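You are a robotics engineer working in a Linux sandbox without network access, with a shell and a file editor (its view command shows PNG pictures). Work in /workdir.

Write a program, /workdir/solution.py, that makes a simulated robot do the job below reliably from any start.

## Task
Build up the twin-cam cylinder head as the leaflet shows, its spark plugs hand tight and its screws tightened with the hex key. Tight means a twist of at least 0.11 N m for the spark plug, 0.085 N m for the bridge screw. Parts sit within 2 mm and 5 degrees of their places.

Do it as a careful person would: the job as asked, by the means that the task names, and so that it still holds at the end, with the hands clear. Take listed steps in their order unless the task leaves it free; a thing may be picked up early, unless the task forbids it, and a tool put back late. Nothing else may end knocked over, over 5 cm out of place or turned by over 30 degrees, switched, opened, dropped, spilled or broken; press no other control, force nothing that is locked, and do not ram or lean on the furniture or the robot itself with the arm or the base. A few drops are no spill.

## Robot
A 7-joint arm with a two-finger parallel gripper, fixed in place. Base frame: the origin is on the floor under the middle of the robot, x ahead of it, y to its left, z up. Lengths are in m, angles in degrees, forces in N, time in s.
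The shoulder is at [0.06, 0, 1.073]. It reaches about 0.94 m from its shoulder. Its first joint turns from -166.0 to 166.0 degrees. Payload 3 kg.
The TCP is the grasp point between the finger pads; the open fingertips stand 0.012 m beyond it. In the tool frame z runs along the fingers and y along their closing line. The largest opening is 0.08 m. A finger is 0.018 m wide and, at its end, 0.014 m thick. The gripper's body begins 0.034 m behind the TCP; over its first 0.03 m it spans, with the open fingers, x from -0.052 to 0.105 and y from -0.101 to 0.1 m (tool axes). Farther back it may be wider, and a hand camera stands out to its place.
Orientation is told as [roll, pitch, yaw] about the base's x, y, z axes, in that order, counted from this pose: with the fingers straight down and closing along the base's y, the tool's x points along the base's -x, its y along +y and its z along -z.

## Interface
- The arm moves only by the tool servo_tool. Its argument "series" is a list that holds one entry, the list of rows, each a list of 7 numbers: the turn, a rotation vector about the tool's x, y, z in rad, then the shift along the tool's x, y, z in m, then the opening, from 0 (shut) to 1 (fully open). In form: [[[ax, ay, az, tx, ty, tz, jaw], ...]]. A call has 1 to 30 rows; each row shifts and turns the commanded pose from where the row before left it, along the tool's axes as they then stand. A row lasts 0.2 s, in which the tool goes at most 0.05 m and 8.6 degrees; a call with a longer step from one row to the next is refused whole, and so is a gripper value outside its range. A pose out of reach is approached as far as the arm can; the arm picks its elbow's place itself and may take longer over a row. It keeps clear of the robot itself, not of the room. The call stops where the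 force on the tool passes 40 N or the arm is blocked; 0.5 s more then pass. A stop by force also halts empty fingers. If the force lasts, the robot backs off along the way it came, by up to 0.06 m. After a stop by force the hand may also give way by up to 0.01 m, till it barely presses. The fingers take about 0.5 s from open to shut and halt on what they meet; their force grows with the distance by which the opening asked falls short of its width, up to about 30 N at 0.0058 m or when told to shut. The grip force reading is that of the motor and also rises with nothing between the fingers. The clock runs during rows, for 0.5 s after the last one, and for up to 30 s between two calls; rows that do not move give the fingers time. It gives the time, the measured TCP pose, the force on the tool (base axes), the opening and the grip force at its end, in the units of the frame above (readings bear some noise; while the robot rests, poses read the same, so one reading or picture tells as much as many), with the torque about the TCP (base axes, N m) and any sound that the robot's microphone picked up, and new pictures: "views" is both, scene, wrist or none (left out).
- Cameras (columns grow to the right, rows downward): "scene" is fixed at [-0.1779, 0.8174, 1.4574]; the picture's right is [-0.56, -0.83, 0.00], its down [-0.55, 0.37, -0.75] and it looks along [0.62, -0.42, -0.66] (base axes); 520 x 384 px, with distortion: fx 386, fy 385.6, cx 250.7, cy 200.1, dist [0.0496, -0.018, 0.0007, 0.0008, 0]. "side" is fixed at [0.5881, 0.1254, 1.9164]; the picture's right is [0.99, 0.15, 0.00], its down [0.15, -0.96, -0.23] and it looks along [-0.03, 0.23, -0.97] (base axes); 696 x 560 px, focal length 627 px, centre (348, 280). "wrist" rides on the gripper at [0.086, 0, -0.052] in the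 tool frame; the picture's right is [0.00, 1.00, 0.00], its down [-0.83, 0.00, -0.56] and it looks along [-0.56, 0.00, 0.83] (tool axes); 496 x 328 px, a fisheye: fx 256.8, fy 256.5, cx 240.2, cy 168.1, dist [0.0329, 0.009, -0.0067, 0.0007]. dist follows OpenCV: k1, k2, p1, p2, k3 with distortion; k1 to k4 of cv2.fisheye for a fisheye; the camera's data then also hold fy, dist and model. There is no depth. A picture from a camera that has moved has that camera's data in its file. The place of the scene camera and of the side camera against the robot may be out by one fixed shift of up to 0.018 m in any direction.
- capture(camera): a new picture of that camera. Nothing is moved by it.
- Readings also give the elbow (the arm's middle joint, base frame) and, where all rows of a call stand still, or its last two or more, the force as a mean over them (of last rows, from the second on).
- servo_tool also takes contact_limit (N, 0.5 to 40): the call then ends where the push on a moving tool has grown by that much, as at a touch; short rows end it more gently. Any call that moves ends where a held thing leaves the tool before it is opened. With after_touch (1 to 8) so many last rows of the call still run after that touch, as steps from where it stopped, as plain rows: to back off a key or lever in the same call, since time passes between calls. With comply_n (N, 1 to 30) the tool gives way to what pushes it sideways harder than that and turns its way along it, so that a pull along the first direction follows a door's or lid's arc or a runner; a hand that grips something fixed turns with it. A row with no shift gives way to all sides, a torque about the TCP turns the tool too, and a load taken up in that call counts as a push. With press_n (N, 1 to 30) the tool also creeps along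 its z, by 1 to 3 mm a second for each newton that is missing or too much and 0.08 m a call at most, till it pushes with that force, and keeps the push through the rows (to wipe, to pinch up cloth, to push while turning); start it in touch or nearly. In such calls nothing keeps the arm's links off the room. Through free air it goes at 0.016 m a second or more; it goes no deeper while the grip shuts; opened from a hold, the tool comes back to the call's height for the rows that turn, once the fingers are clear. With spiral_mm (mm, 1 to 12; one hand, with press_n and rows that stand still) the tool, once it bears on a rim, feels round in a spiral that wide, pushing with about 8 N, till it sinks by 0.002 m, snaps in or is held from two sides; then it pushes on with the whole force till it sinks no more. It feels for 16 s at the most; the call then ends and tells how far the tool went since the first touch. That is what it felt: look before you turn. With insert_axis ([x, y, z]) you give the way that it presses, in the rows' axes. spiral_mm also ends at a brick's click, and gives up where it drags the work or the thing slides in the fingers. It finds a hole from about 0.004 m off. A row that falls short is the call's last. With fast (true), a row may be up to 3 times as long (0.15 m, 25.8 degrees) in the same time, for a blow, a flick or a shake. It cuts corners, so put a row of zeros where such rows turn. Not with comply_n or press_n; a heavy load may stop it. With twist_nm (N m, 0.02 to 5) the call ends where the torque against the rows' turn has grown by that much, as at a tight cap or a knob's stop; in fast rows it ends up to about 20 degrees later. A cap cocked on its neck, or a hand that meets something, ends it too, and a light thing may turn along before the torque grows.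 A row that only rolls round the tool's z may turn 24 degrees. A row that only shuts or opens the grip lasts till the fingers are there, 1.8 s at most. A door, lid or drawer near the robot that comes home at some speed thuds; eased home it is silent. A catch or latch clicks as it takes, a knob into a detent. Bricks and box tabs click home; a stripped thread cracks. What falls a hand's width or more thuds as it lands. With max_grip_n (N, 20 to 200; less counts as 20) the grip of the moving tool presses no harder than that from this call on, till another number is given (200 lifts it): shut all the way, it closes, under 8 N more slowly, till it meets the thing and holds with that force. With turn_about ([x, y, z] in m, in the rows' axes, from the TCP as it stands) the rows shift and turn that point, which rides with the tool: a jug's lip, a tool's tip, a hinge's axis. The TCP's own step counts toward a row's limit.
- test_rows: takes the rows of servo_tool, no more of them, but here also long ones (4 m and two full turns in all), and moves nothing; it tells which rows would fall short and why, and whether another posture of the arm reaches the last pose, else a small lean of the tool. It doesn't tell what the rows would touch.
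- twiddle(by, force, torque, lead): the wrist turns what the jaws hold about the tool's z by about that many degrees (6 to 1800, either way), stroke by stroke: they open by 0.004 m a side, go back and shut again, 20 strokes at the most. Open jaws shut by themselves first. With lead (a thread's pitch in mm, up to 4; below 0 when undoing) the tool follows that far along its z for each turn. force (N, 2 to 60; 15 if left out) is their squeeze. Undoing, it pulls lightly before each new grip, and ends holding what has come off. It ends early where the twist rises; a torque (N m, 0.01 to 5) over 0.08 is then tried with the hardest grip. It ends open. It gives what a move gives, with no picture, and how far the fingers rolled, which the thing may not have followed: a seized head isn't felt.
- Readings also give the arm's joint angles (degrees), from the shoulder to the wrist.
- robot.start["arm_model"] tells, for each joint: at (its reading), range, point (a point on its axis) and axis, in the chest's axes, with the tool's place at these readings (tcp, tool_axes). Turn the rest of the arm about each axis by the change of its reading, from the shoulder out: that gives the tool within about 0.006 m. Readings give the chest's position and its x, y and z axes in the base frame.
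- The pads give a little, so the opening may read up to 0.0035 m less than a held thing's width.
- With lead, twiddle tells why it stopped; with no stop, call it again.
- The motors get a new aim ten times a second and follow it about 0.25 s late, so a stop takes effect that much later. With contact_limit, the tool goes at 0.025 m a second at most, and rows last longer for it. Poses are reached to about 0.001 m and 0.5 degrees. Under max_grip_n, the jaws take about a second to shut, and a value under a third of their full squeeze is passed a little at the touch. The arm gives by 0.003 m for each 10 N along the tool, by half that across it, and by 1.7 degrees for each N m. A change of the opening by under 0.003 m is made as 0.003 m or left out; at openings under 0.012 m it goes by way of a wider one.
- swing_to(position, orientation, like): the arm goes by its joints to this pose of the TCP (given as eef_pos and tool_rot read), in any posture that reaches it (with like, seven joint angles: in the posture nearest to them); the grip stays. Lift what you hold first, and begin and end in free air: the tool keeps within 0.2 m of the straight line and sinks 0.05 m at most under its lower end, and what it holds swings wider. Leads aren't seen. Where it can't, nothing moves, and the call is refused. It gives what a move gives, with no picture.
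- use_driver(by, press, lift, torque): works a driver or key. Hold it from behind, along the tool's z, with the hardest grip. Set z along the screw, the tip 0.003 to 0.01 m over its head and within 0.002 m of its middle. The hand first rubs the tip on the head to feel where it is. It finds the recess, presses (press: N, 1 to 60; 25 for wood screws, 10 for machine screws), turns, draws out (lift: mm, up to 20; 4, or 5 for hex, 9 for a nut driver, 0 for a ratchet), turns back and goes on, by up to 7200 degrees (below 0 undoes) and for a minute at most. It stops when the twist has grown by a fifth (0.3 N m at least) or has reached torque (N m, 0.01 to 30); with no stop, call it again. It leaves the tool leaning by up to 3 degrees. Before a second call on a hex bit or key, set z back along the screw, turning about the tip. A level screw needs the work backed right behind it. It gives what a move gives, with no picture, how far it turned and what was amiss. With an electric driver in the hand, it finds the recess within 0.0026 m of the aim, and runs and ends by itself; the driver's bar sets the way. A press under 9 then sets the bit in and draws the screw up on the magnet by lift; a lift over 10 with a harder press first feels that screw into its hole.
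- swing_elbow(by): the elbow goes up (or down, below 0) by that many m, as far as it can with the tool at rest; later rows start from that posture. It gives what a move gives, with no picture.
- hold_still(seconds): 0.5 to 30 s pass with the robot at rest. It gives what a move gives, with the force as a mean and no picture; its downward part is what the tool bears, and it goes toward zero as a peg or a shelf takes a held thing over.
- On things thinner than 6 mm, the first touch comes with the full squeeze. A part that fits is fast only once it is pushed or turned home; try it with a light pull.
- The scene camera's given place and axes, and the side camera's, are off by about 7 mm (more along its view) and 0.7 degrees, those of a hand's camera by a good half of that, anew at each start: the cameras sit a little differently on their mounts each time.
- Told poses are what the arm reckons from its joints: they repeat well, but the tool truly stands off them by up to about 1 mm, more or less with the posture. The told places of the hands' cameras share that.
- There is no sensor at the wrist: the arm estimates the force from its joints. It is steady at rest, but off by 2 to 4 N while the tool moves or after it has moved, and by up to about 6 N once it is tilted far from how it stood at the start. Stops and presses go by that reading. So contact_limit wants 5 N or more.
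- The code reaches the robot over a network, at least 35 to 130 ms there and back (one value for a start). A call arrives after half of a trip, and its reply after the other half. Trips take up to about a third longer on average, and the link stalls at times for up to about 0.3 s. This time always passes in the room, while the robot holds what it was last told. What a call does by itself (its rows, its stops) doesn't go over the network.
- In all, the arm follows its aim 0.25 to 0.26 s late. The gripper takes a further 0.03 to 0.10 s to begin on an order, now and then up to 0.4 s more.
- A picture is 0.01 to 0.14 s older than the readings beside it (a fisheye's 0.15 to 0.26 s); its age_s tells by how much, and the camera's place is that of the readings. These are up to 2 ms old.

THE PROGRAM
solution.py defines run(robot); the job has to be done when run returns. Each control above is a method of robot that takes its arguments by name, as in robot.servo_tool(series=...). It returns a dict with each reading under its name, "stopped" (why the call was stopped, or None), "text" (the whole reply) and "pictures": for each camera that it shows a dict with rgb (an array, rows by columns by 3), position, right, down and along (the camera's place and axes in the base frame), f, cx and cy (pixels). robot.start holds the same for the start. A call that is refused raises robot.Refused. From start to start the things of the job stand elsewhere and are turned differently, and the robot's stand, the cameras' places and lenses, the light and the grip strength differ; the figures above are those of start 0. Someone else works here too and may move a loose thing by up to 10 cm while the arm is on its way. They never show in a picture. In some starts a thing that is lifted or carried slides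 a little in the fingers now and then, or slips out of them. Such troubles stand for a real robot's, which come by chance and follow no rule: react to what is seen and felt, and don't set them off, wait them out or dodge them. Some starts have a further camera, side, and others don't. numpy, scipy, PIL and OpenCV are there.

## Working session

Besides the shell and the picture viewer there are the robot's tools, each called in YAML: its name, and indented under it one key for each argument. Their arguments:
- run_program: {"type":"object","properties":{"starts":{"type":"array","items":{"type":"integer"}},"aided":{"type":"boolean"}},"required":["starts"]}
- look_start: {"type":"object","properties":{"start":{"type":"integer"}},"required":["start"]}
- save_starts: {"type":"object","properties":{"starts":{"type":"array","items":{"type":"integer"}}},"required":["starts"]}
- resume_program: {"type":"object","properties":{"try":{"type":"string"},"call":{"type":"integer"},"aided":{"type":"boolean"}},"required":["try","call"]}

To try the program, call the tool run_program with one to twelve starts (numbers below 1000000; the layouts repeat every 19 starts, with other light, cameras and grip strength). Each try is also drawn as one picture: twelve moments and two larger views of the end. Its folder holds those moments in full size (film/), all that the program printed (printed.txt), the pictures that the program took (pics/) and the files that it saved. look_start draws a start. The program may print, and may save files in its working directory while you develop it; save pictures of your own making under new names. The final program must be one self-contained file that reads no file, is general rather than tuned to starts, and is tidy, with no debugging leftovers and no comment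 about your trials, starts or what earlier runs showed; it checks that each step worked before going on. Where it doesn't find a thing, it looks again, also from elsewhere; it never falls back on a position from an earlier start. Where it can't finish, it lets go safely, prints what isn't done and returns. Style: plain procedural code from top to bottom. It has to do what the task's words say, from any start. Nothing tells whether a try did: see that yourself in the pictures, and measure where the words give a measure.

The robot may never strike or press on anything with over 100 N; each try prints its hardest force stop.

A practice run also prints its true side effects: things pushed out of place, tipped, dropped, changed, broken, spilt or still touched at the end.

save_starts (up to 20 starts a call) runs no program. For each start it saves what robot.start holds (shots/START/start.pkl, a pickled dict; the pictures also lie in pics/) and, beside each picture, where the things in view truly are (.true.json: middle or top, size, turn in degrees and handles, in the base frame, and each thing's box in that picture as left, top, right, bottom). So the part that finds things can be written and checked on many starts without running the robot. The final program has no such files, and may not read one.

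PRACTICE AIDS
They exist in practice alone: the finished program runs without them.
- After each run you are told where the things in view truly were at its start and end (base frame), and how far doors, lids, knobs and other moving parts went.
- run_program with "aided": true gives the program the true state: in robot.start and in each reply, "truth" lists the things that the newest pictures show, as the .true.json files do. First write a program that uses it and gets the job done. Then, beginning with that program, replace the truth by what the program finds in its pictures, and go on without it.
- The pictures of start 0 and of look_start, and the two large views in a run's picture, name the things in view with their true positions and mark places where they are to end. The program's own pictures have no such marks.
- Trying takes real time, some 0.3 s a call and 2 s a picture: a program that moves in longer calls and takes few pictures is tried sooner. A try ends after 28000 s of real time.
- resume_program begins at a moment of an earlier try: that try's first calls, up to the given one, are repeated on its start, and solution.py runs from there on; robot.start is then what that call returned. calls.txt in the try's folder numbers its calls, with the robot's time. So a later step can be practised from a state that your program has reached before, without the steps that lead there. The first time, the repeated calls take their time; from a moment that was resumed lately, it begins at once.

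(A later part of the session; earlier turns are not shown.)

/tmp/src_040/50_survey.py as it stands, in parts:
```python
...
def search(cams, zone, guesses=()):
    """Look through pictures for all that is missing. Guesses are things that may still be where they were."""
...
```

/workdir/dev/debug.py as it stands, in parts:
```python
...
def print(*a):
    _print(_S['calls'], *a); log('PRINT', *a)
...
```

```bash
cd /workdir; cat src/75_drag*; cat src/35_shapes*
```

```text
# ---------------------------------------------------------------- things that cannot be lifted where they lie

def plan_drag(thing, to_go):
    """The first of up to three straight drags with the fingers that bring a thing to where it can be lifted."""
    kind, maps, points = thing['kind'], surroundings(thing), surface_of(thing['kind'])
    spacing = (0.015, 0.0055) if kind in RODS else (0.02, 0.02)         # what rolls is dragged nearly along its axis
    moves = [(a, b) for a in (-1, 0, 1) for b in (-1, 0, 1) if a or b and kind not in RODS]
    axes = turn(Z, heading(thing['pose'][:3, 2 if kind in RODS else 0]))[:3, :2] * spacing
    firm = relief(0.001, thing, kinds=set(SHAPES) - set(ROUND))         # small parts may be pushed aside, at a cost
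    least = min(headroom(firm, thing['pose'][None], points)[0], 0) - 0.001
    lifting = np.where([grip['use'] <= CARRY for grip in GRIPS[kind]], to_go, np.inf)
    own, tools = grip_costs(kind, thing['pose'], ANY_USE, maps)
    costs, reached = {(0, 0): own}, {(0, 0): dict(cost=0)}
    for _ in range(3):
        lifts = []
        for cell, before in list(reached.items()):
            for a, b in moves:
                along = costs[cell]
                for n in range(1, 9):
                    last, end = (cell[0] + (n - 1) * a, cell[1] + (n - 1) * b), (cell[0] + n * a, cell[1] + n * b)
                    if end not in costs:
                        pose = shift(axes @ end) @ thing['pose']
                        free, clear = (headroom(terrain, pose[None], points)[0] > least for terrain in (firm, maps[1]))
                        free &= inward(middle_of(kind, pose)) > -0.005
                        costs[end] = grip_costs(kind, pose, ANY_USE, maps, free)[0] + (0 if clear else 12)
                    along = np.maximum(along, costs[end])
                    if np.isinf(along.min()):
                        break
                    plan = dict(thing=thing, grip=GRIPS[kind][along.argmin()], tool=tools[along.argmin()],
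                                step=shift(axes @ end))
                    plan = {**plan, **before, 'cost': before['cost'] + 6 + along.min() + 0.3 * n}
                    if plan['cost'] < reached.setdefault(end, plan)['cost']:
                        reached[end] = plan
                    barely = np.isinf(costs[last] + lifting).all()
                    lifts.append(dict(plan, cost=plan['cost'] + (costs[end] + lifting).min() + 4 * barely))
        best = min(lifts, key=lambda plan: plan['cost'], default=dict(cost=np.inf))
        if np.isfinite(best['cost']):
            break
    return best


def drag(plan):
    thing, grip = plan['thing'], plan['grip']
    if not approach(thing, plan['tool'], grip['opening']):
        return
    start = arm['pose']
    if grip['use'] == PRESS:
        push_down(8, still(3) + rows_along([plan['step'] @ start], 0.006))
    else:
        set_jaws(0)
        send(rows_along([shift(0, 0, 0.002) @ plan['step'] @ start], 0.005), contact_limit=20)
        set_jaws(grip['opening'])
    thing['pose'] = shift(*(arm['pose'] - start)[:2, 3], 0) @ thing['pose']
    arm['failed'].append(start)
    rise(0.04, way_out(start))
    find_again(thing)


def carried_over(value, toll):
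    """For each spot, the best of these values less the tolls on the way to it."""
    for n in range(160):
        neighbours = cv2.getStructuringElement((cv2.MORPH_CROSS, cv2.MORPH_RECT)[n % 2], (3, 3))
        value = np.maximum(value, cv2.dilate(value, neighbours) - toll)
    return value


def prospects(thing, to_go):
    """As a function of places: how easily a thing can be slid from there to a spot where the hand can take it."""
    kind, maps, places, gap = thing['kind'], surroundings(thing), apply(room['head'], SPOTS), gaps(thing, 0.001)
    rest = max(STOCK[kind][1][kind in CAMS:], key=lambda rest: rest[2, :3] @ thing['pose'][2, :3])
    flat = turn(Z, heading((thing['pose'] @ inverse(rest))[:3, 0])) @ rest
    toll = 0.005 * (3 + 3 * (gap < 0.03) + 8 * (gap < 0.013) + 22 * (gap < 0.006) + 30 * (gap == 0)
                    + 600 * np.clip(radius(places) - 0.87, 0, 1) + 30 * (inward(places) < 0))
    away = np.linalg.norm((places - middle_of(kind, thing['pose']))[..., :2], axis=2)
    ease, value = carried_over(-9.0 * (away > 0.005), toll), np.full(gap.shape, -8.0)
    cells = 6 * np.argwhere(((inward(places) > 0.02) & (away > 0.04))[::6, ::6])
    for cell in sorted(map(tuple, cells), key=lambda cell: -ease[cell]):
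        if ease[cell] < (value + ease).max():
            break
        pose = shift(places[cell]) @ flat
        if headroom(maps[8], pose[None], surface_of(kind))[0] > -0.003:
            value[cell] = max(-8, -0.05 * (grip_costs(kind, pose, (FIT, CARRY), maps)[0] + to_go).min())
    value = np.float32(carried_over(value, toll) + 9)
    return lambda places: sample(value, (apply(inverse(room['head']), places) - SPOTS[0, 0])[..., :2] / 0.005)


def shaft_is_clear(tips, turns, among):
    """Whether the key's shaft is clear of these things, for rows of places of its tip, each with a turn of the key."""
    ring = np.array([(*point, 0.1) for point in [(0, 0), *circle(0.0036, 6)]])
    origins = tips[:, :, None] + (ring @ turns.transpose(0, 2, 1))[:, None]
    clear = np.ones(tips.shape[:2], bool)
    for thing in among:
        if np.linalg.norm(thing['pose'][:3, 3] - tips[0, 0]) < 0.14 + size_of(thing['kind']) / 2:
            ways = -turns[:, None, None, :, 2] @ thing['pose'][:3, :3]
            clear &= cast(SHAPES[thing['kind']], apply(inverse(thing['pose']), origins), ways)[0].min(2) > 0.1
    return clear


def walls_round(thing):
    """As a function of places: how far they are from what would stop a sliding thing, and the way that leads off it."""
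    level, to_map = relief(0, thing)
    free = level < apply(thing['pose'], corners_of(thing['kind']))[:, 2].min() - room['bench'] + 0.004
    gap = np.subtract(*(cv2.distanceTransform(np.uint8(side), cv2.DIST_L2, 5) for side in (free, ~free)))
    field = np.float32(np.dstack([gap / 1000, unit(np.dstack(np.gradient(gap))) @ to_map[:2, :2]]))
    return lambda at: np.split(sample(field, 1000 * (at @ to_map[:2, :2].T + to_map[:2, 3])[..., ::-1]), [1], -1)


def pushed_ends(thing, tips):
    """Where the two ends of a thing are, step by step, as the key's tip goes along each of these level paths."""
    middle, size, yaw = cv2.minAreaRect(np.float32(apply(thing['pose'], corners_of(thing['kind']))[:, :2]))
    thick, walls = 0.35 * min(size), walls_round(thing)
    along = turn(Z, yaw + 90 * (size[1] > size[0]))[:2, 0] * (max(size) / 2 - thick)
    ends, trail, step = np.tile([middle - along, middle + along], (len(tips), 1, 1)), [], tips[:, 1] - tips[:, 0]
    nearest, jammed = np.minimum(walls(ends)[0], thick), False
    for tip in tips.transpose(1, 0, 2):
        axis = ends[:, 1] - ends[:, 0]
        at = np.clip(((tip - ends[:, 0]) * axis).sum(1) / (axis ** 2).sum(1), 0, 1)[:, None]
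        away = ends[:, 0] + at * axis - tip
        depth = np.maximum(0, thick + 0.0026 - np.linalg.norm(away, axis=1, keepdims=True))
        rub = step - unit(away) * (step * unit(away)).sum(1, keepdims=True)
        push = unit(away) * depth + unit(rub) * np.minimum(np.linalg.norm(rub, axis=1, keepdims=True), 0.4 * depth)
        jammed = jammed | (depth > 0.0035)
        ends = ends + (push * ~jammed)[:, None] * (np.stack([1 - at, at], 1) / ((1 - at) ** 2 + at ** 2)[:, None])
        gap, off_wall = walls(ends)
        ends = ends + off_wall * np.maximum(0, nearest - gap)
        ends = ends.mean(1, keepdims=True) + unit(ends[:, 1:] - ends[:, :1]) * np.linalg.norm(along) * [[-1], [1]]
        trail.append(ends)
    return np.stack(trail, 1)


def plan_stroke(thing, value, held):
    """The best way to push a thing a little toward a better place with the tip of the key, which is held so."""
    kind, maps, best = thing['kind'], surroundings(loose('key')[0]), dict(gain=0.003)
    middle, floor = middle_of(kind, thing['pose']), apply(thing['pose'], corners_of(kind))[:, 2].min()
    others = [other for other in things if other is not thing and other['kind'] != 'key']
    ways, reach = circle(1, 24) @ room['head'][:2, :2].T, size_of(kind) / 2
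    offsets, lengths = np.linspace(-reach, reach, 17), np.arange(-reach - 0.01, 0.03, 0.002)
    asides = (ways[:, ::-1] * [-1, 1])[:, None, None] * offsets[:, None, None]
    paths = (middle[:2] + ways[:, None, None] * lengths[:, None] + asides).reshape(-1, len(lengths), 2)
    ends = np.pad(pushed_ends(thing, paths), [(0, 0)] * 3 + [(0, 1)])
    values = (0.5 * value(ends.mean(2)) + 0.5 * value(ends).mean(2)).reshape(len(ways), len(offsets), -1)
    gains = values - values[..., :1]
    # The tip may pass a little to either side: a sure gain counts more than a likely one.
    sure, likely = minimum_filter1d(gains, 3, axis=1), uniform_filter1d(gains, 3, axis=1)
    gains = np.maximum(sure, 0.2 * likely).reshape(len(paths), -1)
    paths = np.pad(paths, [(0, 0), (0, 0), (0, 1)], constant_values=floor + 0.0015)
    turns = np.array([(turn(Z, azimuth(middle) + yaw) @ turn(Y, lean))[:3, :3]
                      for lean in (0, 10, 20, 30, 42) for yaw in range(0, 360, 45 if lean else 360)])
    spins = np.array([turn(Z, spin) @ shift(-TIP) @ inverse(held) for spin in range(0, 360, 30)])
    for i in np.argsort(-gains.max(1)):
        if gains[i].max() < 1.2 * best['gain']:
            break
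        tips = paths[i] + 0.0026 * np.hypot(turns[:, 0, 2], turns[:, 1, 2])[:, None, None] * Z
        free, off_it, strokes = shaft_is_clear(tips, turns, others), shaft_is_clear(tips, turns, [thing]), []
        for n in range(len(turns)):
            first = off_it[n].argmin() - 2
            room_for = np.append(free[n, first:], False).argmin()
            if first >= 0 and room_for > 3 and gains[i, first:first + room_for].max() > 1.2 * best['gain']:
                last = first + gains[i, first:first + room_for].argmax()
                strokes += [(last, [frame(turns[n], tips[n, j]) @ spin for j in (first, last)]) for spin in spins]
        if strokes:
            tools = np.array([stroke[1] for stroke in strokes]).reshape(-1, 4, 4)
            costs = tool_costs(tools, np.full(len(tools), 0.0165), maps)
            for lift in (0, 0.01, 0.02, 0.03):      # the key comes and goes along its shaft
                keys = tools @ held @ shift(0, 0, lift)
                costs[headroom(maps[4], keys, SHAPES['key'][0]['corners']) < 0.003] = np.inf
                costs[headroom(maps[1], keys @ inverse(held), fingers(0.0185)) < 0.001] = np.inf
            nets = gains[i, [stroke[0] for stroke in strokes]] / (1 + costs.reshape(-1, 2).max(1) / 20)
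            if nets.max() > best['gain']:
                last, tools = strokes[nets.argmax()]
                best = dict(gain=nets.max(), thing=thing, tools=tools, step=shift((ends[i, last] - ends[i, 0]).mean(0)))
    return best


def best_stroke(kind, to_go, held):
    plans = [plan_stroke(thing, prospects(thing, to_go), held) for thing in loose(kind)]
    return max(plans, key=lambda plan: plan['gain'])


def rake(kind, to_go):
    """Push a thing out with the key's tip, stroke by stroke, till the fingers can take it."""
    for grip in GRIPS['key'][:8:2]:
        if 'thing' in best_stroke(kind, to_go, inverse(grip['pose'])):
            break
    else:
        for thing in loose(kind):
            find_again(thing)
        raise Trouble('the %s lies where neither the hand nor the key gets at it' % kind)
    aloft = fetch('key', room['head'] @ shift(0, 0, 0.26), (FIT, CARRY), [other is grip for other in GRIPS['key']])
    for _ in range(15):
        gauge_key(aloft)
        plan = best_stroke(kind, to_go, arm['held'])
        if 'thing' not in plan or apart(arm['held'], inverse(grip['pose']))[1] > 8:
            break
        (start, end), thing, back = plan['tools'], plan['thing'], shift(0.03 * (plan['tools'][0] @ arm['held'])[:3, 2])
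        arm['aim'] = start
        travel(back @ start)
        make_room(start)
        if lower(start) < 0.003:
            send(rows_along([end], 0.002), contact_limit=15)
            thing['pose'] = plan['step'] @ thing['pose']
        else:
            arm['blocked'].append(start)
        arm['failed'].append(start)
        move(back @ arm['pose'])
        find_again(thing)
        if best_pick(loose(kind), to_go)['cost'] < 18:
            break
    put_aside()


def dislodge(candidates, to_go):
    plan = min((plan_drag(thing, to_go) for thing in candidates), key=lambda plan: plan['cost'])
    if np.isfinite(plan['cost']):
        drag(plan)
    elif candidates[0]['kind'] == 'key':
        raise Lost('the key lies where the hand cannot get at it')
    else:
        rake(candidates[0]['kind'], to_go)


# ---------------------------------------------------------------- the shapes of things
# A shape is a list of convex solids, given in mm in the thing's own frame.

WOOD, BLACK, STEEL, WHITE, BLUE, RED, BROWN, GREEN, FLOOR, MIRROR, SHADE = range(11)
COLOURS = np.array([[62, 46, 25], [8, 8, 8], [45, 45, 45], [90, 88, 82], [12, 28, 62], [62, 12, 12],
                    [42, 26, 15], [12, 32, 16], [35, 25, 22], [30, 24, 15], [12, 8, 5]])


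def solid(corners, colour):
    """A convex solid: its corners, its planes, and points along its edges with the two normals that meet there."""
    corners = np.array(corners, float) / 1000
    hull = ConvexHull(corners)
    edges = []
    for face, neighbours in enumerate(hull.neighbors):
        for k, other in enumerate(neighbours):
            first, second = hull.equations[[face, other], :3]
            if other > face and first @ second < 0.9999:
                a, b = corners[np.delete(hull.simplices[face], k)]
                n = int(np.clip(np.linalg.norm(b - a) / 0.002, 1, 30))
                edges += [[*(a + (i + 0.5) / n * (b - a)), *unit(b - a), *first, *second] for i in range(n)]
    return dict(corners=corners, planes=np.unique(hull.equations.round(6), axis=0), edges=np.array(edges),
                colour=colour)


def box(low, high, colour):
    return solid([(x, y, z) for x in (low[0], high[0]) for y in (low[1], high[1]) for z in (low[2], high[2])], colour)


def circle(r, sides=20):
    a = np.linspace(0, 2 * np.pi, sides, endpoint=False)
    return r * np.stack([np.cos(a), np.sin(a)], 1)


def post(low, high, r, colour, at=(0, 0), top_r=None):
    """A cylinder or cone along z."""
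    return solid([(*(p + at), z) for z, size in ((low, r), (high, top_r or r)) for p in circle(size)], colour)


def bar(low, high, section, colour):
    """A prism along x."""
    return solid([(x, *p) for x in (low, high) for p in section], colour)


def lobe(middle, toward):
    nose = 15 * np.array([np.sin(np.radians(toward)), np.cos(np.radians(toward))])
    return bar(middle - 6.2, middle + 6.2, [*circle(12), *(circle(5, 12) + nose)], STEEL)


def camshaft(colour, hub, hub_r, timing):
    return ([bar(-78, -8.3, circle(8.8), BLACK), bar(-8.3, 8.3, circle(9), colour), bar(8.3, 78, circle(8.8), BLACK),
             bar(78, 99.3, circle(11), STEEL), bar(-101, -78, circle(11), STEEL), bar(-106.5, -100, circle(14), STEEL),
             bar(-112, -106.5, circle(25.5), BLACK), bar(-112 - hub, -112, circle(hub_r), colour)]
            + [lobe(x, timing * np.sign(x)) for x in (-59.5, -24.5, 24.5, 59.5)])


def tappet(r):
    return [post(0, 24, r, MIRROR), post(11, 13.3, r + 0.03, BLACK)]


def bridge():
    """A bar on three feet, with the half-round bearings between them."""
    feet = [[(-72, 0), (-54.3, 0), (-52, 7), (-72, 7)], [(-72, 7), (-52, 7), (-47, 11), (-72, 11)],
            [(-31.7, 0), (0, 0), (0, 7), (-34, 7)], [(-34, 7), (0, 7), (0, 11), (-39, 11)]]
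    return ([box((-9, -72, 11), (9, 72, 18), MIRROR)]
            + [bar(-9, 9, np.array(foot) * [side, 1], MIRROR) for foot in feet for side in (-1, 1)]
            + [post(-0.1, 18.1, r, BLACK, (0, y)) for y, r in ((-64, 2.9), (-19, 3.5), (19, 3.5), (64, 2.9))])


def cylinder_head():
    """The casting on its green plate, with bolts, dowels, bearing walls, port flanges and studs."""
    parts = [box((-121, -96, -82), (121, 96, -73), GREEN), box((-94, -67, -73), (94, 67, -16), STEEL),
             box((-97.5, -72, -16), (97.5, 72, 0), STEEL)]
    for a, b in product((-1, 1), (-1, 1)):
        parts += [post(-73, -66, 6.5, STEEL, (109 * a, 84 * b)), post(22, 31, 3.5, STEEL, (88 * a, 19 * b)),
                  box((79 * a, 0, 0), (97.5 * a, 72 * b, 22.5), STEEL),
                  box((8 * a, 66 * b, -59), (76 * a, 77 * b, -21), STEEL),
                  box((11 * a, 77 * b, -43), (17 * a, 88 * b, -37), STEEL),
                  box((67 * a, 77 * b, -43), (73 * a, 88 * b, -37), STEEL)]
    return parts


OCTAGON = np.array([(y * a, z * b) for y, z in ((8.2, 6), (4.6, 9.7)) for a in (-1, 1) for b in (-1, 1)])
SHAPES = {
    'plug': [post(0, 12.8, 6.6, BLACK), post(12.8, 21.7, 8.9, STEEL), post(21.7, 32.6, 10.3, STEEL),
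             post(32.6, 67.7, 6, WHITE), post(67.7, 75.8, 2.5, STEEL)],
    'large tappet': tappet(15),
    'small tappet': tappet(13) + [post(23, 24.1, 9.75, BLACK)],
    'inlet cam': camshaft(BLUE, 14, 20, -44),
    'exhaust cam': camshaft(RED, 1.5, 15, 44),
    'bridge': bridge(),
    'screw': [post(0, 24.8, 2.75, BLACK), post(24.8, 30.6, 4.8, BLACK)],
    'key': [solid([(x * a, *(p * size)) for x, size in ((33.2, 1), (36.7, 0.6))
                   for a in (-1, 1) for p in OCTAGON], RED),
            post(-24.5, -9, 4.5, RED, top_r=8), post(-102, -24.5, 2.6, BLACK), box((-5, -4, 9), (5, 4, 9.8), BLACK)],
    'stand': [box((-35, -35, 0), (35, 35, 40), BROWN)],
    'block': [box((-115, -30, 0), (115, 30, 20), BROWN)]
             + [post(19, 20.1, r, BLACK, (x, 0))
                for x, r in ((-95, 3.2), (-65, 3.2), (-35, 3.2), (-5, 3.2), (40, 7), (90, 7))],
    'rack': [box((-100, -70, 0), (100, 70, 8), BROWN)]
            + [bar(x - 6.5, x + 6.5, [(y, 0), (y, 20.5), (y + 15 * a, 35.5), (y + 18 * a, 34), (y + 18 * a, 0)], BROWN)
               for x in (-88, 88) for y in (-40, 40) for a in (-1, 1)],
    'leaflet': [bar(-210, 210, [(2, 0), (0, 3), (166, 249), (168, 246)], WHITE)],
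    'head': cylinder_head(),
}
TIP = -0.102 * Z        # the key's tip, in its own frame


def corners_of(kind):
    return np.vstack([part['corners'] for part in SHAPES[kind]])


def size_of(kind):
    return np.ptp(corners_of(kind), axis=0).max()


def middle_of(kind, pose):
    return apply(pose, (corners_of(kind).min(0) + corners_of(kind).max(0)) / 2)


def cast(shape, origins, ways, up=None):
    """For each ray, how far it goes till it meets the shape (infinity if it does not), and the colour there.

    Polished steel mirrors the bench, but not on faces that are turned up.
    """
    far = np.full(np.broadcast(origins, ways).shape[:-1], np.inf)
    colour = np.full(far.shape, WOOD)
    for part in shape:
        normals, offsets = part['planes'][:, :3], part['planes'][:, 3]
        facing = ways @ normals.T + 1e-12
        meets = -(origins @ normals.T + offsets) / facing
        entries = np.where(facing < 0, meets, -np.inf)
        entry = entries.max(-1)
        nearer = (entry < np.where(facing > 0, meets, np.inf).min(-1)) & (entry < far) & (entry > 0)
        far[nearer], colour[nearer] = entry[nearer], part['colour']
        if part['colour'] == MIRROR and up is not None:
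            colour[nearer & ((normals @ up)[entries.argmax(-1)] > 0.13)] = STEEL
    return far, colour


def outline_of(shape, eye, up=Z, others=()):
    """Marks along the edges at which the colour changes, as seen from a point in the shape's frame.

    Others are further shapes, with their poses in that frame, which may hide it or stand behind it.
    """
    edges = np.vstack([part['edges'] for part in shape])
    sight = edges[:, :3] - eye
    first, second = (edges[:, 6:9] * sight).sum(1), (edges[:, 9:] * sight).sum(1)
    sharp = (edges[:, 6:9] * edges[:, 9:]).sum(1) < 0.8
    keep = (first * second < 0) | (sharp & (first < 0))
    edges, sight = edges[keep], sight[keep]
    side = 0.0004 * unit(np.cross(sight, edges[:, 3:6]))
    ways = unit(np.stack([sight, sight - side, sight + side]))
    far, colour = cast(shape, eye, ways, up)
    own = np.isfinite(far[1:]).any(0)
    for other, pose in others:
        depth, tint = cast(other, apply(inverse(pose), eye), ways @ pose[:3, :3], up @ pose[:3, :3])
        far, colour = np.minimum(far, depth), np.where(depth < far, tint, colour)
    faint = (colour[1] == colour[2]) | np.isin(colour[1:], (WOOD, MIRROR)).all(0)
    keep = (far[0] > np.linalg.norm(sight, axis=1) - 0.0005) & own & ~faint
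    return np.hstack([edges[:, :6], unit(COLOURS[colour[2]] - COLOURS[colour[1]])])[keep]


def surface_of(kind):
    return np.vstack([part['edges'][::2, :3] for part in SHAPES[kind]] + [corners_of(kind)])


def covered(cam, kind, pose, margin, colours=()):
    """Where a picture shows a thing, with a margin in pixels. Its parts in these colours are left out."""
    cover = np.zeros(cam['rgb'].shape[:2], np.uint8)
    for part in SHAPES[kind]:
        points = apply(pose, np.vstack([part['corners'], part['edges'][:, :3]]))
        points = points[angle(points - cam['pose'][:3, 3], cam['pose'][:3, 2]) < 80]
        if len(points) and part['colour'] not in colours:
            cv2.fillConvexPoly(cover, cv2.convexHull(project(cam, points).round().astype(np.int32)), 1)
    return cv2.dilate(cover, np.ones((2 * margin + 1,) * 2, np.uint8)) > 0


def outline_among(thing, pose):
    """The outline of a thing in a pose, among the things near it, as a function of the eye's place."""
    others = [(SHAPES[other['kind']], inverse(pose) @ other['pose']) for other in things
              if other is not thing and other is not arm['load'] and np.linalg.norm(other['pose'][:3, 3] - pose[:3, 3])
              < 0.08 + (size_of(other['kind']) + size_of(thing['kind'])) / 2]
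    return lambda eye: outline_of(SHAPES[thing['kind']], eye, pose[2, :3], others)
```

```bash
cd /workdir; cat src/10_geometry*; cat src/30_edges*; cat dev/debug.py; cat dev/lib.py
```

```text
"""Builds up the twin-cam cylinder head: plugs, tappets, camshafts, bridges, screws.

Lengths are in m and angles in degrees; a pose is a 4 x 4 matrix in the base frame.
"""
from itertools import product

import cv2
import numpy as np
from scipy.ndimage import gaussian_filter1d, maximum_filter1d, minimum_filter1d, uniform_filter1d
from scipy.optimize import least_squares
from scipy.spatial import ConvexHull
from scipy.spatial.transform import Rotation

X, Y, Z = np.eye(3)
SHOULDER = np.array([0.06, 0.0, 1.073])
STRETCH = 0.716                 # from the shoulder to the wrist, with the elbow nearly straight

arm = {}        # the robot, its newest readings and its kinematics
room = {}       # the camera's mount, the head's pose, the bench's height
things = []     # what has been found: kind, pose, and whether it is fitted


class Trouble(Exception):
    """A step did not work out, and may be tried again."""


class Lost(Exception):
    """The job cannot be finished."""


# ---------------------------------------------------------------- poses

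def unit(v):
    v = np.asarray(v, float)
    return v / (np.linalg.norm(v, axis=-1, keepdims=True) + 1e-12)


def frame(rotation=np.eye(3), place=(0, 0, 0)):
    pose = np.eye(4)
    pose[:3, :3], pose[:3, 3] = rotation, place
    return pose


def shift(*place):
    return frame(place=np.ravel(place))


def turn(axis, degrees):
    return frame(Rotation.from_rotvec(unit(axis) * np.radians(degrees)).as_matrix())


def nudge(x):
    """The pose of a shift x[:3] and a rotation vector x[3:6] (rad)."""
    return frame(Rotation.from_rotvec(x[3:6]).as_matrix(), x[:3])


def inverse(pose):
    return np.linalg.inv(pose)


def apply(pose, points):
    return np.asarray(points, float) @ pose[:3, :3].T + pose[:3, 3]


def angle(a, b):
    return np.degrees(np.arccos(np.clip((unit(a) * unit(b)).sum(-1), -1, 1)))


def heading(v):
    return np.degrees(np.arctan2(v[1], v[0]))


def wrap(degrees):
    return (degrees + 180) % 360 - 180


def azimuth(place):
    return heading(place - SHOULDER)


def radius(place):
    return np.linalg.norm((place - SHOULDER)[..., :2], axis=-1)


def apart(a, b):
    """How far two poses differ: m and degrees."""
    d = inverse(a) @ b
    return np.linalg.norm(d[:3, 3]), np.degrees(Rotation.from_matrix(d[:3, :3]).magnitude())


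def swing(a, b):
    """The shortest turn that takes direction a to direction b."""
    across = np.cross(a, b)
    return turn(across if np.linalg.norm(across) > 1e-9 else X, angle(a, b))


DOWN = turn(Y, 180)     # the tool with its fingers straight down


def posture(place, spin, lean=0.0):
    """A tool pose: spun from the radial direction, its fingers leaning outward."""
    return shift(place) @ turn(Z, azimuth(place)) @ turn(Y, -lean) @ turn(Z, spin) @ DOWN


# ---------------------------------------------------------------- cameras

def camera(picture):
    axes = np.array([picture['right'], picture['down'], picture['along']], float).T
    return dict(rgb=picture['rgb'].astype(np.float32),
                pose=frame(Rotation.from_matrix(axes).as_matrix(), picture['position']),
                focal=np.array([picture['f'], picture.get('fy', picture['f'])]),
                centre=np.array([picture['cx'], picture['cy']]),
                dist=np.array(picture.get('dist', np.zeros(5)), float),
                fisheye=picture.get('model') == 'fisheye')


def project(cam, points):
    q = apply(inverse(cam['pose']), points)
    k, r = cam['dist'], np.hypot(q[..., 0], q[..., 1]) + 1e-12
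    if cam['fisheye']:
        t = np.minimum(np.arctan2(r, q[..., 2]), 1.45)
        bent = t * (1 + k[0] * t ** 2 + k[1] * t ** 4 + k[2] * t ** 6 + k[3] * t ** 8)
    else:
        t = np.minimum(r / np.maximum(q[..., 2], 1e-6), 1.5)
        bent = t * (1 + k[0] * t ** 2 + k[1] * t ** 4)
    return cam['centre'] + cam['focal'] * q[..., :2] * (bent / r)[..., None]


def rays(cam, pixels):
    u = (np.asarray(pixels, float) - cam['centre']) / cam['focal']
    k, bent = cam['dist'], np.linalg.norm(u, axis=-1) + 1e-12
    t = bent
    for _ in range(8):
        higher = k[2] * t ** 6 + k[3] * t ** 8 if cam['fisheye'] else 0
        t = bent / (1 + k[0] * t ** 2 + k[1] * t ** 4 + higher)
    t = t if cam['fisheye'] else np.arctan(t)
    local = np.concatenate([u * (np.sin(t) / bent)[..., None], np.cos(t)[..., None]], -1)
    return local @ cam['pose'][:3, :3].T


def on_level(cam, pixels, z):
    way, eye = rays(cam, pixels), cam['pose'][:3, 3]
    return eye + way * ((z - eye[2]) / np.minimum(way[..., 2], -1e-3))[..., None]


def sample(image, pixels):
    """The image's values at these pixels; zero outside it."""
    flat = pixels.reshape(int(np.prod(pixels.shape[:-2])), pixels.shape[-2], 2).astype(np.float32)
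    values = cv2.remap(image, flat[..., 0], flat[..., 1], cv2.INTER_LINEAR) if flat.size else np.zeros(0)
    return values.reshape(pixels.shape[:-1] + image.shape[2:])


def grid(half_x, half_y, step):
    x, y = np.meshgrid(np.arange(-half_x, half_x + step / 2, step), np.arange(-half_y, half_y + step / 2, step))
    return np.stack([x, y, 0 * x], -1)


# ---------------------------------------------------------------- fitting outlines to pictures
# A mark is a row of nine numbers: a point of an outline, the outline's direction there, and the
# change of colour that is to be expected from its left side to its right side.

LIGHTER = np.full(3, 3 ** -0.5)
WARMER = unit([1, 0.2, -1.2])


def line_marks(a, b, change, n):
    a, b = np.array(a, float), np.array(b, float)
    points = a + ((np.arange(n) + 0.5) / n)[:, None] * (b - a)
    return np.hstack([points, np.tile(unit(b - a), (n, 1)), np.tile(change, (n, 1))])


def ring_marks(centre, r, change, n):
    """Marks round a level circle; the change is from inside to outside."""
    a = np.linspace(0, 2 * np.pi, n, endpoint=False)
    out = np.stack([np.cos(a), np.sin(a), 0 * a], 1)
    return np.hstack([centre + r * out, np.cross(Z, out), np.tile(change, (n, 1))])


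def rectangle_marks(centre, half_x, half_y, change, step):
    """Marks round a level rectangle; the change is from inside to outside."""
    corners = centre + np.array([[-1, -1, 0], [1, -1, 0], [1, 1, 0], [-1, 1, 0]]) * [half_x, half_y, 0]
    return np.vstack([line_marks(a, b, change, max(3, int(np.linalg.norm(b - a) / step)))
                      for a, b in zip(corners, np.roll(corners, -1, 0))])


def find_edges(cam, marks, pose, reach):
    """Look across each mark for its edge. Gives the pixels, their normals, which marks show, and which were found."""
    at = project(cam, apply(pose, marks[:, :3]))
    along = unit(project(cam, apply(pose, marks[:, :3] + 1e-4 * marks[:, 3:6])) - at)
    across = np.stack([-along[:, 1], along[:, 0]], 1)
    steps = np.arange(-reach - 2, reach + 2.01, 0.25)
    profile = sample(cam['rgb'], at[:, None] + steps[None, :, None] * across[:, None])
    slope = 4 * gaussian_filter1d((profile * marks[:, None, 6:]).sum(2), 2.5, axis=1, order=1)[:, 7:-7]
    steps, every = steps[7:-7], np.arange(len(at))
    peaks = (slope[:, 1:-1] >= slope[:, :-2]) & (slope[:, 1:-1] >= slope[:, 2:])
    best = (slope[:, 1:-1] * peaks * np.exp(-0.5 * (steps[1:-1] / reach) ** 2)).argmax(1) + 1
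    before, top, after = slope[every, best - 1], slope[every, best], slope[every, best + 1]
    offset = steps[best] + 0.125 * np.clip((before - after) / np.minimum(before - 2 * top + after, -1e-6), -2, 2)
    shows = sample(cam['clear'], at[None])[0] > 0.99
    return at + offset[:, None] * across, across, shows, shows & peaks[every, best - 1] & (top > 4)


def fit_pose(cams, outline, pose, slack, reaches=(6, 4, 2.5, 2), axes=None):
    """Move a pose so that the outline lies on edges in the pictures.

    outline(eye) gives the marks as seen from a point in the thing's own frame. slack tells how far the
    pose may be out: three shifts (m) and three turns (degrees) along the axes, about their origin.
    Gives the pose, and the share of the marks in view that lie on an edge.
    """
    axes = shift(pose[:3, 3]) if axes is None else axes
    scale = np.concatenate([slack[:3], np.radians(slack[3:])])
    local, x, share = inverse(axes) @ pose, np.zeros(6), 0.0
    for reach in reaches:
        seen, shown = [], 0
        for cam in cams:
            marks = outline(apply(inverse(pose), cam['pose'][:3, 3]))
            pixels, across, shows, found = find_edges(cam, marks, pose, reach)
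            seen.append((cam, marks[found, :3], pixels[found], across[found]))
            shown += shows.sum()

        def misses(x):
            moved = axes @ nudge(x * scale) @ local
            return np.concatenate([((project(c, apply(moved, p)) - q) * n).sum(1) for c, p, q, n in seen])

        if len(misses(x)) < 8:
            return pose, 0.0
        for _ in range(5):
            miss = misses(x)
            slope = np.stack([(misses(x + 1e-3 * e) - miss) / 1e-3 for e in np.eye(6)], 1)
            weighted = slope.T / (1 + (miss / (0.25 * reach)) ** 2)
            x = x - np.linalg.solve(weighted @ slope + np.eye(6), weighted @ miss + x)
        pose = axes @ nudge(x * scale) @ local
        share = (np.abs(misses(x)) < 0.9).sum() / max(shown, 1)
    return pose, share


def edge_strength(cam, marks, poses):
    """For each pose and mark, how plainly the picture shows that edge there, from 0 to 1."""
    at, ahead = (project(cam, points @ poses[:, :3, :3].transpose(0, 2, 1) + poses[:, None, :3, 3])
                 for points in (marks[:, :3], marks[:, :3] + 1e-4 * marks[:, 3:6]))
    across = 1.5 * unit(ahead - at)[..., ::-1] * [-1, 1]
    soft = cv2.GaussianBlur(cam['rgb'], (0, 0), 1)
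    change = ((sample(soft, at + across) - sample(soft, at - across)) * marks[:, 6:]).sum(2)
    return np.clip(change / 35, 0, 1) * sample(cam['clear'], at)


def best_shift(cam, marks, pose, reach):
    """The shift in pixels that brings the marks onto the strongest edges."""
    at = project(cam, apply(pose, marks[:, :3]))
    along = unit(project(cam, apply(pose, marks[:, :3] + 1e-4 * marks[:, 3:6])) - at)
    across = 2 * np.stack([-along[:, 1], along[:, 0]], 1)
    soft = cv2.GaussianBlur(cam['rgb'], (0, 0), 1.2)
    shifts = grid(reach, reach, 1)[..., :2].reshape(-1, 1, 2)
    change = ((sample(soft, at + across + shifts) - sample(soft, at - across + shifts)) * marks[:, 6:]).sum(2)
    return shifts[(np.clip(change, -50, 50) * sample(cam['clear'], at + shifts)).sum(1).argmax(), 0]
# ---- dev only
import pickle, base64, zlib, time, traceback
np.set_printoptions(suppress=True, linewidth=200)
_S = dict(calls=0, t=0, depth=0, truth=[], cp=0)
_log = open('log.txt', 'a')
_all = open('all.txt', 'a')
_print = print
def log(*a):
    _print('%4d %5.0f' % (_S['calls'], _S['t']), '  ' * _S['depth'], *a, file=_log, flush=True)
def print(*a):
    _print(_S['calls'], *a); log('PRINT', *a)
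def save(name, obj):
    pickle.dump(obj, open(name + '.pkl', 'wb'))
def mm(v):
    return np.round(np.array(v) * 1000, 1)
def unpack(s):
    return pickle.loads(zlib.decompress(base64.b64decode(s)))
def bare():
    memo = {id(t): {k: v for k, v in t.items() if k != 'mapped'} for t in things}
    a = {k: v for k, v in arm.items() if k != 'robot'}
    if a.get('load'): a['load'] = memo.get(id(a['load']))
    return a, dict(room), list(memo.values())
def checkpoint():
    save('cp_%d' % _S['calls'], bare() + (_S['calls'],)); log('CHECKPOINT')
def restore(robot, cp):
    arm.update(cp[0], robot=robot); room.update(cp[1]); things[:] = cp[2]; _S['calls'] = cp[3]
    take_readings(robot.start); arm.setdefault('blocked', [])
def tail(r):
    return ' | '.join(l for l in r['text'].split('\n') if not l.startswith(('chest', 'elbow', 'joint angles', 'tool_rot', 'eef', 'wrist_f', 't:', 'truth', 'torque', 'mean force', 'gripper', 'joints allow', 'opening', 'hardest press', 'stops so far'))).replace('the force on the tool', 'force')[:200]
_call = call
def call(name, **k):
    _S['calls'] += 1
    try: r = _call(name, **k)
    except Trouble as e:
        log('REFUSED', name, e); raise
    _S['t'] = r.get('t', _S['t'])
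    if 'truth' in r and r.get('pictures'): _S['truth'] = r['truth']
    _print(_S['calls'], name, '%.1f' % _S['t'], show(arm['pose']), 'rot', np.round(r.get('tool_rot', 0), 1), 'F', arm['force'], 'T', r.get('torque'), 'open %.1f' % (arm['opening'] * 1000), 'g', r.get('gripper_force'), 'J', arm['joints'].round().astype(int), {a: b for a, b in k.items() if a != 'series'}, len(k['series'][0]) if 'series' in k else '', tail(r), file=_all, flush=True)
    if r.get('stopped') or name != 'servo_tool' or 'press_n' in k: log('*', name, show(arm['pose']), 'F', arm['force'], tail(r))
    return r
def show(v):
    if isinstance(v, np.ndarray) and v.shape == (4, 4) and 'head' in room:
        h = inverse(room['head']) @ v
        return '<%.1f %.1f %.1f|%.2f %.2f %.2f>' % (*(h[:3, 3] * 1000), *h[:3, 2])
    if isinstance(v, dict) and 'kind' in v: return v['kind'] + show(v['pose'])
    if isinstance(v, dict) and 'use' in v: return 'grip(use %d w %.0f)' % (v['use'], v['width'] * 1000)
    if isinstance(v, dict) and 'rgb' in v: return 'cam%s' % v.get('n')
    if isinstance(v, dict): return '{' + ' '.join('%s=%s' % (k, show(x)) for k, x in v.items()) + '}'
    if isinstance(v, (list, tuple)): return '[' + ' '.join(show(x) for x in v[:4]) + ']'
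    if isinstance(v, (float, np.floating)): return '%.4g' % v
    if isinstance(v, np.ndarray): return str(v.round(3)) if v.size < 4 else '..'
    return str(v)
_look = look
def look(*a):
    cam = _look(*a); cam['n'] = _S['calls']
    save('c%04d' % _S['calls'], (dict(cam, rgb=None, clear=None), bare(), _S['truth']))
    return cam
_NAME = {'plug': 'spark plug', 'inlet cam': 'inlet camshaft', 'exhaust cam': 'exhaust camshaft', 'bridge': 'bearing bridge', 'screw': 'bridge screw'}
def versus(kind, pose):
    c = [t for t in _S['truth'] if t['name'] == _NAME.get(kind, kind) or kind == 'key' == t['name'][-3:]]
    if not c: return ''
    m = middle_of(kind, pose); t = min(c, key=lambda t: np.linalg.norm(m - t['centre']))
    return 'TRUE-me %s tilt %s me %.1f' % (mm(room['head'][:3, :3].T @ (t['centre'] - m)), t.get('tilt'), angle(pose[:3, 2], Z))
def traced(name, after=None):
    f = globals()[name]
    def g(*a, **k):
        if not after: log(name, *map(show, a))
        _S['depth'] += 1
        try: r = f(*a, **k)
        finally: _S['depth'] -= 1
        if after or r is not None: log(name, '->', show(r), after(*a) if after else '')
        return r
    globals()[name] = g
for _n in ('install fetch approach insert set_down stow put_aside find_again look_round take_stock drag rake press_home tighten_plug tighten_screw hold_key return_key recover wind_up').split():
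    traced(_n)
traced('refit', lambda v, t, *a: show(t) + ' ' + show(v) + ' ' + versus(t['kind'], t['pose']))
traced('gauge', lambda c: show(c) + ' ' + versus(arm['load']['kind'], arm['pose'] @ arm['held']) + ' held-nominal ' + str(mm((arm['held'] - inverse(arm['grip']['pose']))[:3, 3])))
traced('lower', lambda g, *a: show(arm['pose']) + ' off ' + str(mm((arm['pose'] - g)[:3, 3])) + ' F ' + str(arm['force']))
traced('grasp', lambda t, n: show(arm['grip']) + ' n%d open %.1f' % (n, arm['opening'] * 1000))
for _n in ('best_pick', 'plan_drag', 'plan_stroke', 'sits', 'second_look', 'find_head', 'measure_head', 'match_deck'): traced(_n, lambda *a: '')
traced('gauge_roll', lambda t, s, c: versus(t['kind'], t['pose']))
traced('roll_back')
traced('search', lambda *a: 'missing ' + str(missing()))
_forget = forget
def forget(t):
    log('forget', show(t)); _forget(t)
_add_thing = add_thing
def add_thing(cams, t):
    log('FOUND', show(t), versus(t['kind'], t['pose'])); _add_thing(cams, t)
_persist = persist
def persist(*a):
    if not arm['load'] or a[0].__name__ == 'g': checkpoint()
    return _persist(*a)
_run = run
CP = None
def run(robot):
    global start_up, prepare
    try:
        if CP:
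            start_up = lambda robot: restore(robot, CP)
            if 'spread' in CP[1]: prepare = lambda: None
        _run(robot)
    except Exception:
        log(traceback.format_exc()); print(traceback.format_exc()[-400:])
    print('end t=%.0f cpu=%.0f' % (_S['t'], time.process_time()))
import glob, pickle, sys
import numpy as np
np.set_printoptions(suppress=True, linewidth=170)
for _f in sorted(glob.glob('/workdir/src/[0-9]*.py')):
    exec(compile(open(_f).read(), _f, 'exec'))

def load_old(f):
    c = pickle.load(open(f, 'rb')); cam = camera(c)
    cam.update(told=cam['pose'], opening=0.08, reading=frame(c['R'], c['tcp']))
    return cam

def draw(cam, items, scale=3, crop=None):
    im = cv2.resize(np.clip(cam['rgb'], 0, 255).astype(np.uint8)[:, :, ::-1], None, fx=scale, fy=scale, interpolation=cv2.INTER_CUBIC)
    allp = []
    for pts, col in items:
        px = project(cam, pts); allp.append(px)
        for p in px:
            cv2.circle(im, tuple(np.round((p + 0.5) * scale - 0.5).astype(int)), 0 if scale < 3 else 1, col, -1)
    if crop:
        m = np.vstack(allp); c = ((m.min(0) + m.max(0)) / 2 * scale).astype(int)
        im = np.pad(im, ((crop[1], crop[1]), (crop[0], crop[0]), (0, 0)))
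        c = np.clip(c, 0, [496 * scale, 328 * scale]).astype(int)
        im = im[c[1] + crop[1] // 2:c[1] + crop[1] // 2 + crop[1], c[0] + crop[0] // 2:c[0] + crop[0] // 2 + crop[0]]
    return np.ascontiguousarray(im[::-1, ::-1])

def sheet(ims, cols, out='/tmp/a.png'):
    H = max(i.shape[0] for i in ims); W = max(i.shape[1] for i in ims)
    o = np.zeros((H * ((len(ims) + cols - 1) // cols), W * cols, 3), np.uint8)
    for k, i in enumerate(ims):
        o[(k // cols) * H:(k // cols) * H + i.shape[0], (k % cols) * W:(k % cols) * W + i.shape[1]] = i
    cv2.imwrite(out, o)

def label(im, s):
    cv2.putText(im, s, (3, 13), cv2.FONT_HERSHEY_SIMPLEX, 0.45, (0, 255, 255), 1); return im

def load(f):
    c = pickle.load(open(f, 'rb')); c['rgb'] = c['rgb'].astype(np.float32)
    return mount_camera(c)

def overlay(cam, shape, pose, scale=3, crop=None, col=(0, 255, 0)):
    m = outline_of(shape, apply(inverse(pose), cam['pose'][:3, 3]))
    return draw(cam, [(apply(pose, m[:, :3]), col)], scale, crop)

def fit_dims(cams, build, dims, pose, axes_free=(1,1,1,1,1,1), n=4, reach=(4,3,2,2)):
    """optimise pose + dims; build(dims)->shape"""
    dims = np.array(dims, float)
    for rc in reach:
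        shape = build(dims); seen = []
        for cam in cams:
            eye = apply(inverse(pose), cam['pose'][:3, 3])
            m = outline_of(shape, eye)
            px, ac, _, f = find_edges(cam, m, pose, rc)
            E = np.vstack([p['edges'] for p in shape])
            # derivative of mark position wrt dims through nearest point on the perturbed outline
            D = []
            for k in range(len(dims)):
                d2 = dims.copy(); d2[k] += 0.3
                m2 = outline_of(build(d2), eye)
                dist = np.linalg.norm(m[:, None, :3] - m2[None, :, :3], axis=2) + 0.01 * (1 - np.abs(m[:, 3:6] @ m2[:, 3:6].T))
                j = dist.argmin(1); v = m2[j, :3] - m[:, :3]; v -= m[:, 3:6] * (v * m[:, 3:6]).sum(1, keepdims=True)
                v[np.linalg.norm(v, axis=1) > 0.0007] = 0
                D.append(v / 0.3)
            seen.append((cam, m[f, :3], px[f], ac[f], np.array(D)[:, f] if len(dims) else np.zeros((0, f.sum(), 3))))
        fr = np.array(axes_free, float)
        def res(x):
            P = pose @ nudge(x[:6] * fr)
            return np.concatenate([((project(c, apply(P, p + np.einsum('k,kni->ni', x[6:] * 1000, D))) - q) * a).sum(1) for c, p, q, a, D in seen] + [x * 30])
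        r = least_squares(res, np.zeros(6 + len(dims)), loss='soft_l1', f_scale=0.5, x_scale=0.001)
        pose = pose @ nudge(r.x[:6] * fr); dims += r.x[6:] * 1000
    return pose, dims, np.median(np.abs(r.fun))

def state(run, n):
    """the picture of call n of a run, with the program's state then"""
    d = glob.glob('/workdir/runs/%s*' % run)[0] if run[-1] != '/' else '/workdir/runs/' + run[:-1]
    cam, (a, r, t), truth = pickle.load(open(d + '/c%04d.pkl' % n, 'rb'))
    arm.update(a); arm.setdefault('blocked',[]); room.clear(); room.update(r); things[:] = t
    f = sorted(glob.glob(d + '/pics/*_wrist.png'), key=lambda s: int(s.split('/')[-1].split('_')[0]))
    cs = sorted(glob.glob(d + '/c[0-9]*.pkl')); f = [f[cs.index(d + '/c%04d.pkl' % n) - len(cs)]]
    cam['rgb'] = cv2.imread(f[0])[:, :, ::-1].astype(np.float32); cam['truth'] = truth
    return mount_camera(cam)
```

```bash
cd /workdir; cat dev/t305.py | head -40; python3 - <<'E'
import glob,re,numpy as np
v=[]
for f in sorted(glob.glob('/workdir/runs/0[3-4]*/log.txt')):
    L=open(f).read().split('\n')
    fresh=False; inkey=False
    for l in L:
        if 'hold_key' in l and '->' not in l: inkey=True
        if 'grasp ->' in l: fresh=True
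        if inkey and 'gauge ->' in l:
            m=re.search(r'held-nominal \[(.*?)\]',l)
            if m: v.append((fresh,float(m.group(1).split()[2])))
            fresh=False; inkey=False
v=np.array(v)
for fr in (1,0):
    x=v[v[:,0]==fr,1]; print(fr,len(x),np.percentile(x,[0,5,25,50,75,95,100]).round(1))
E
```

```text
import glob,re,sys
for f in sorted(glob.glob('/workdir/runs/0[34]*/log.txt')):
    L=open(f).read(); i=L.find('tighten_screw')
    if i<0: continue
    out=[]
    for l in L[i:].split('\n'):
        if 'gauge ->' in l: out.append('g(%s)'%','.join('%.0f'%float(x) for x in re.search(r'held-nominal \[(.*)\]',l)[1].split()))
        elif '* use_driver' in l:
            z=float(re.search(r'<\S+ \S+ (\S+)\|',l)[1]); out.append('%.0f'%z+('T' if 'twist' in l else 'N' if 'no recess' in l else '!' if 'stopped' in l else ''))
        elif 'grasp ->' in l: out.append('GRASP')
        elif 'PRINT Try' in l: out.append('['+l.split('again: ')[1][:22]+']')
    print(f.split('/')[-2][4:].replace('start',''),' '.join(out).replace('-0','0').replace('g(0,0,0)','g'))
1 56 [-2.9 -2.4 -1.5 -1.  -0.3  0.8  3.8]
0 141 [-7.3 -5.5 -3.5 -2.8 -1.6  0.4  7.5]
```

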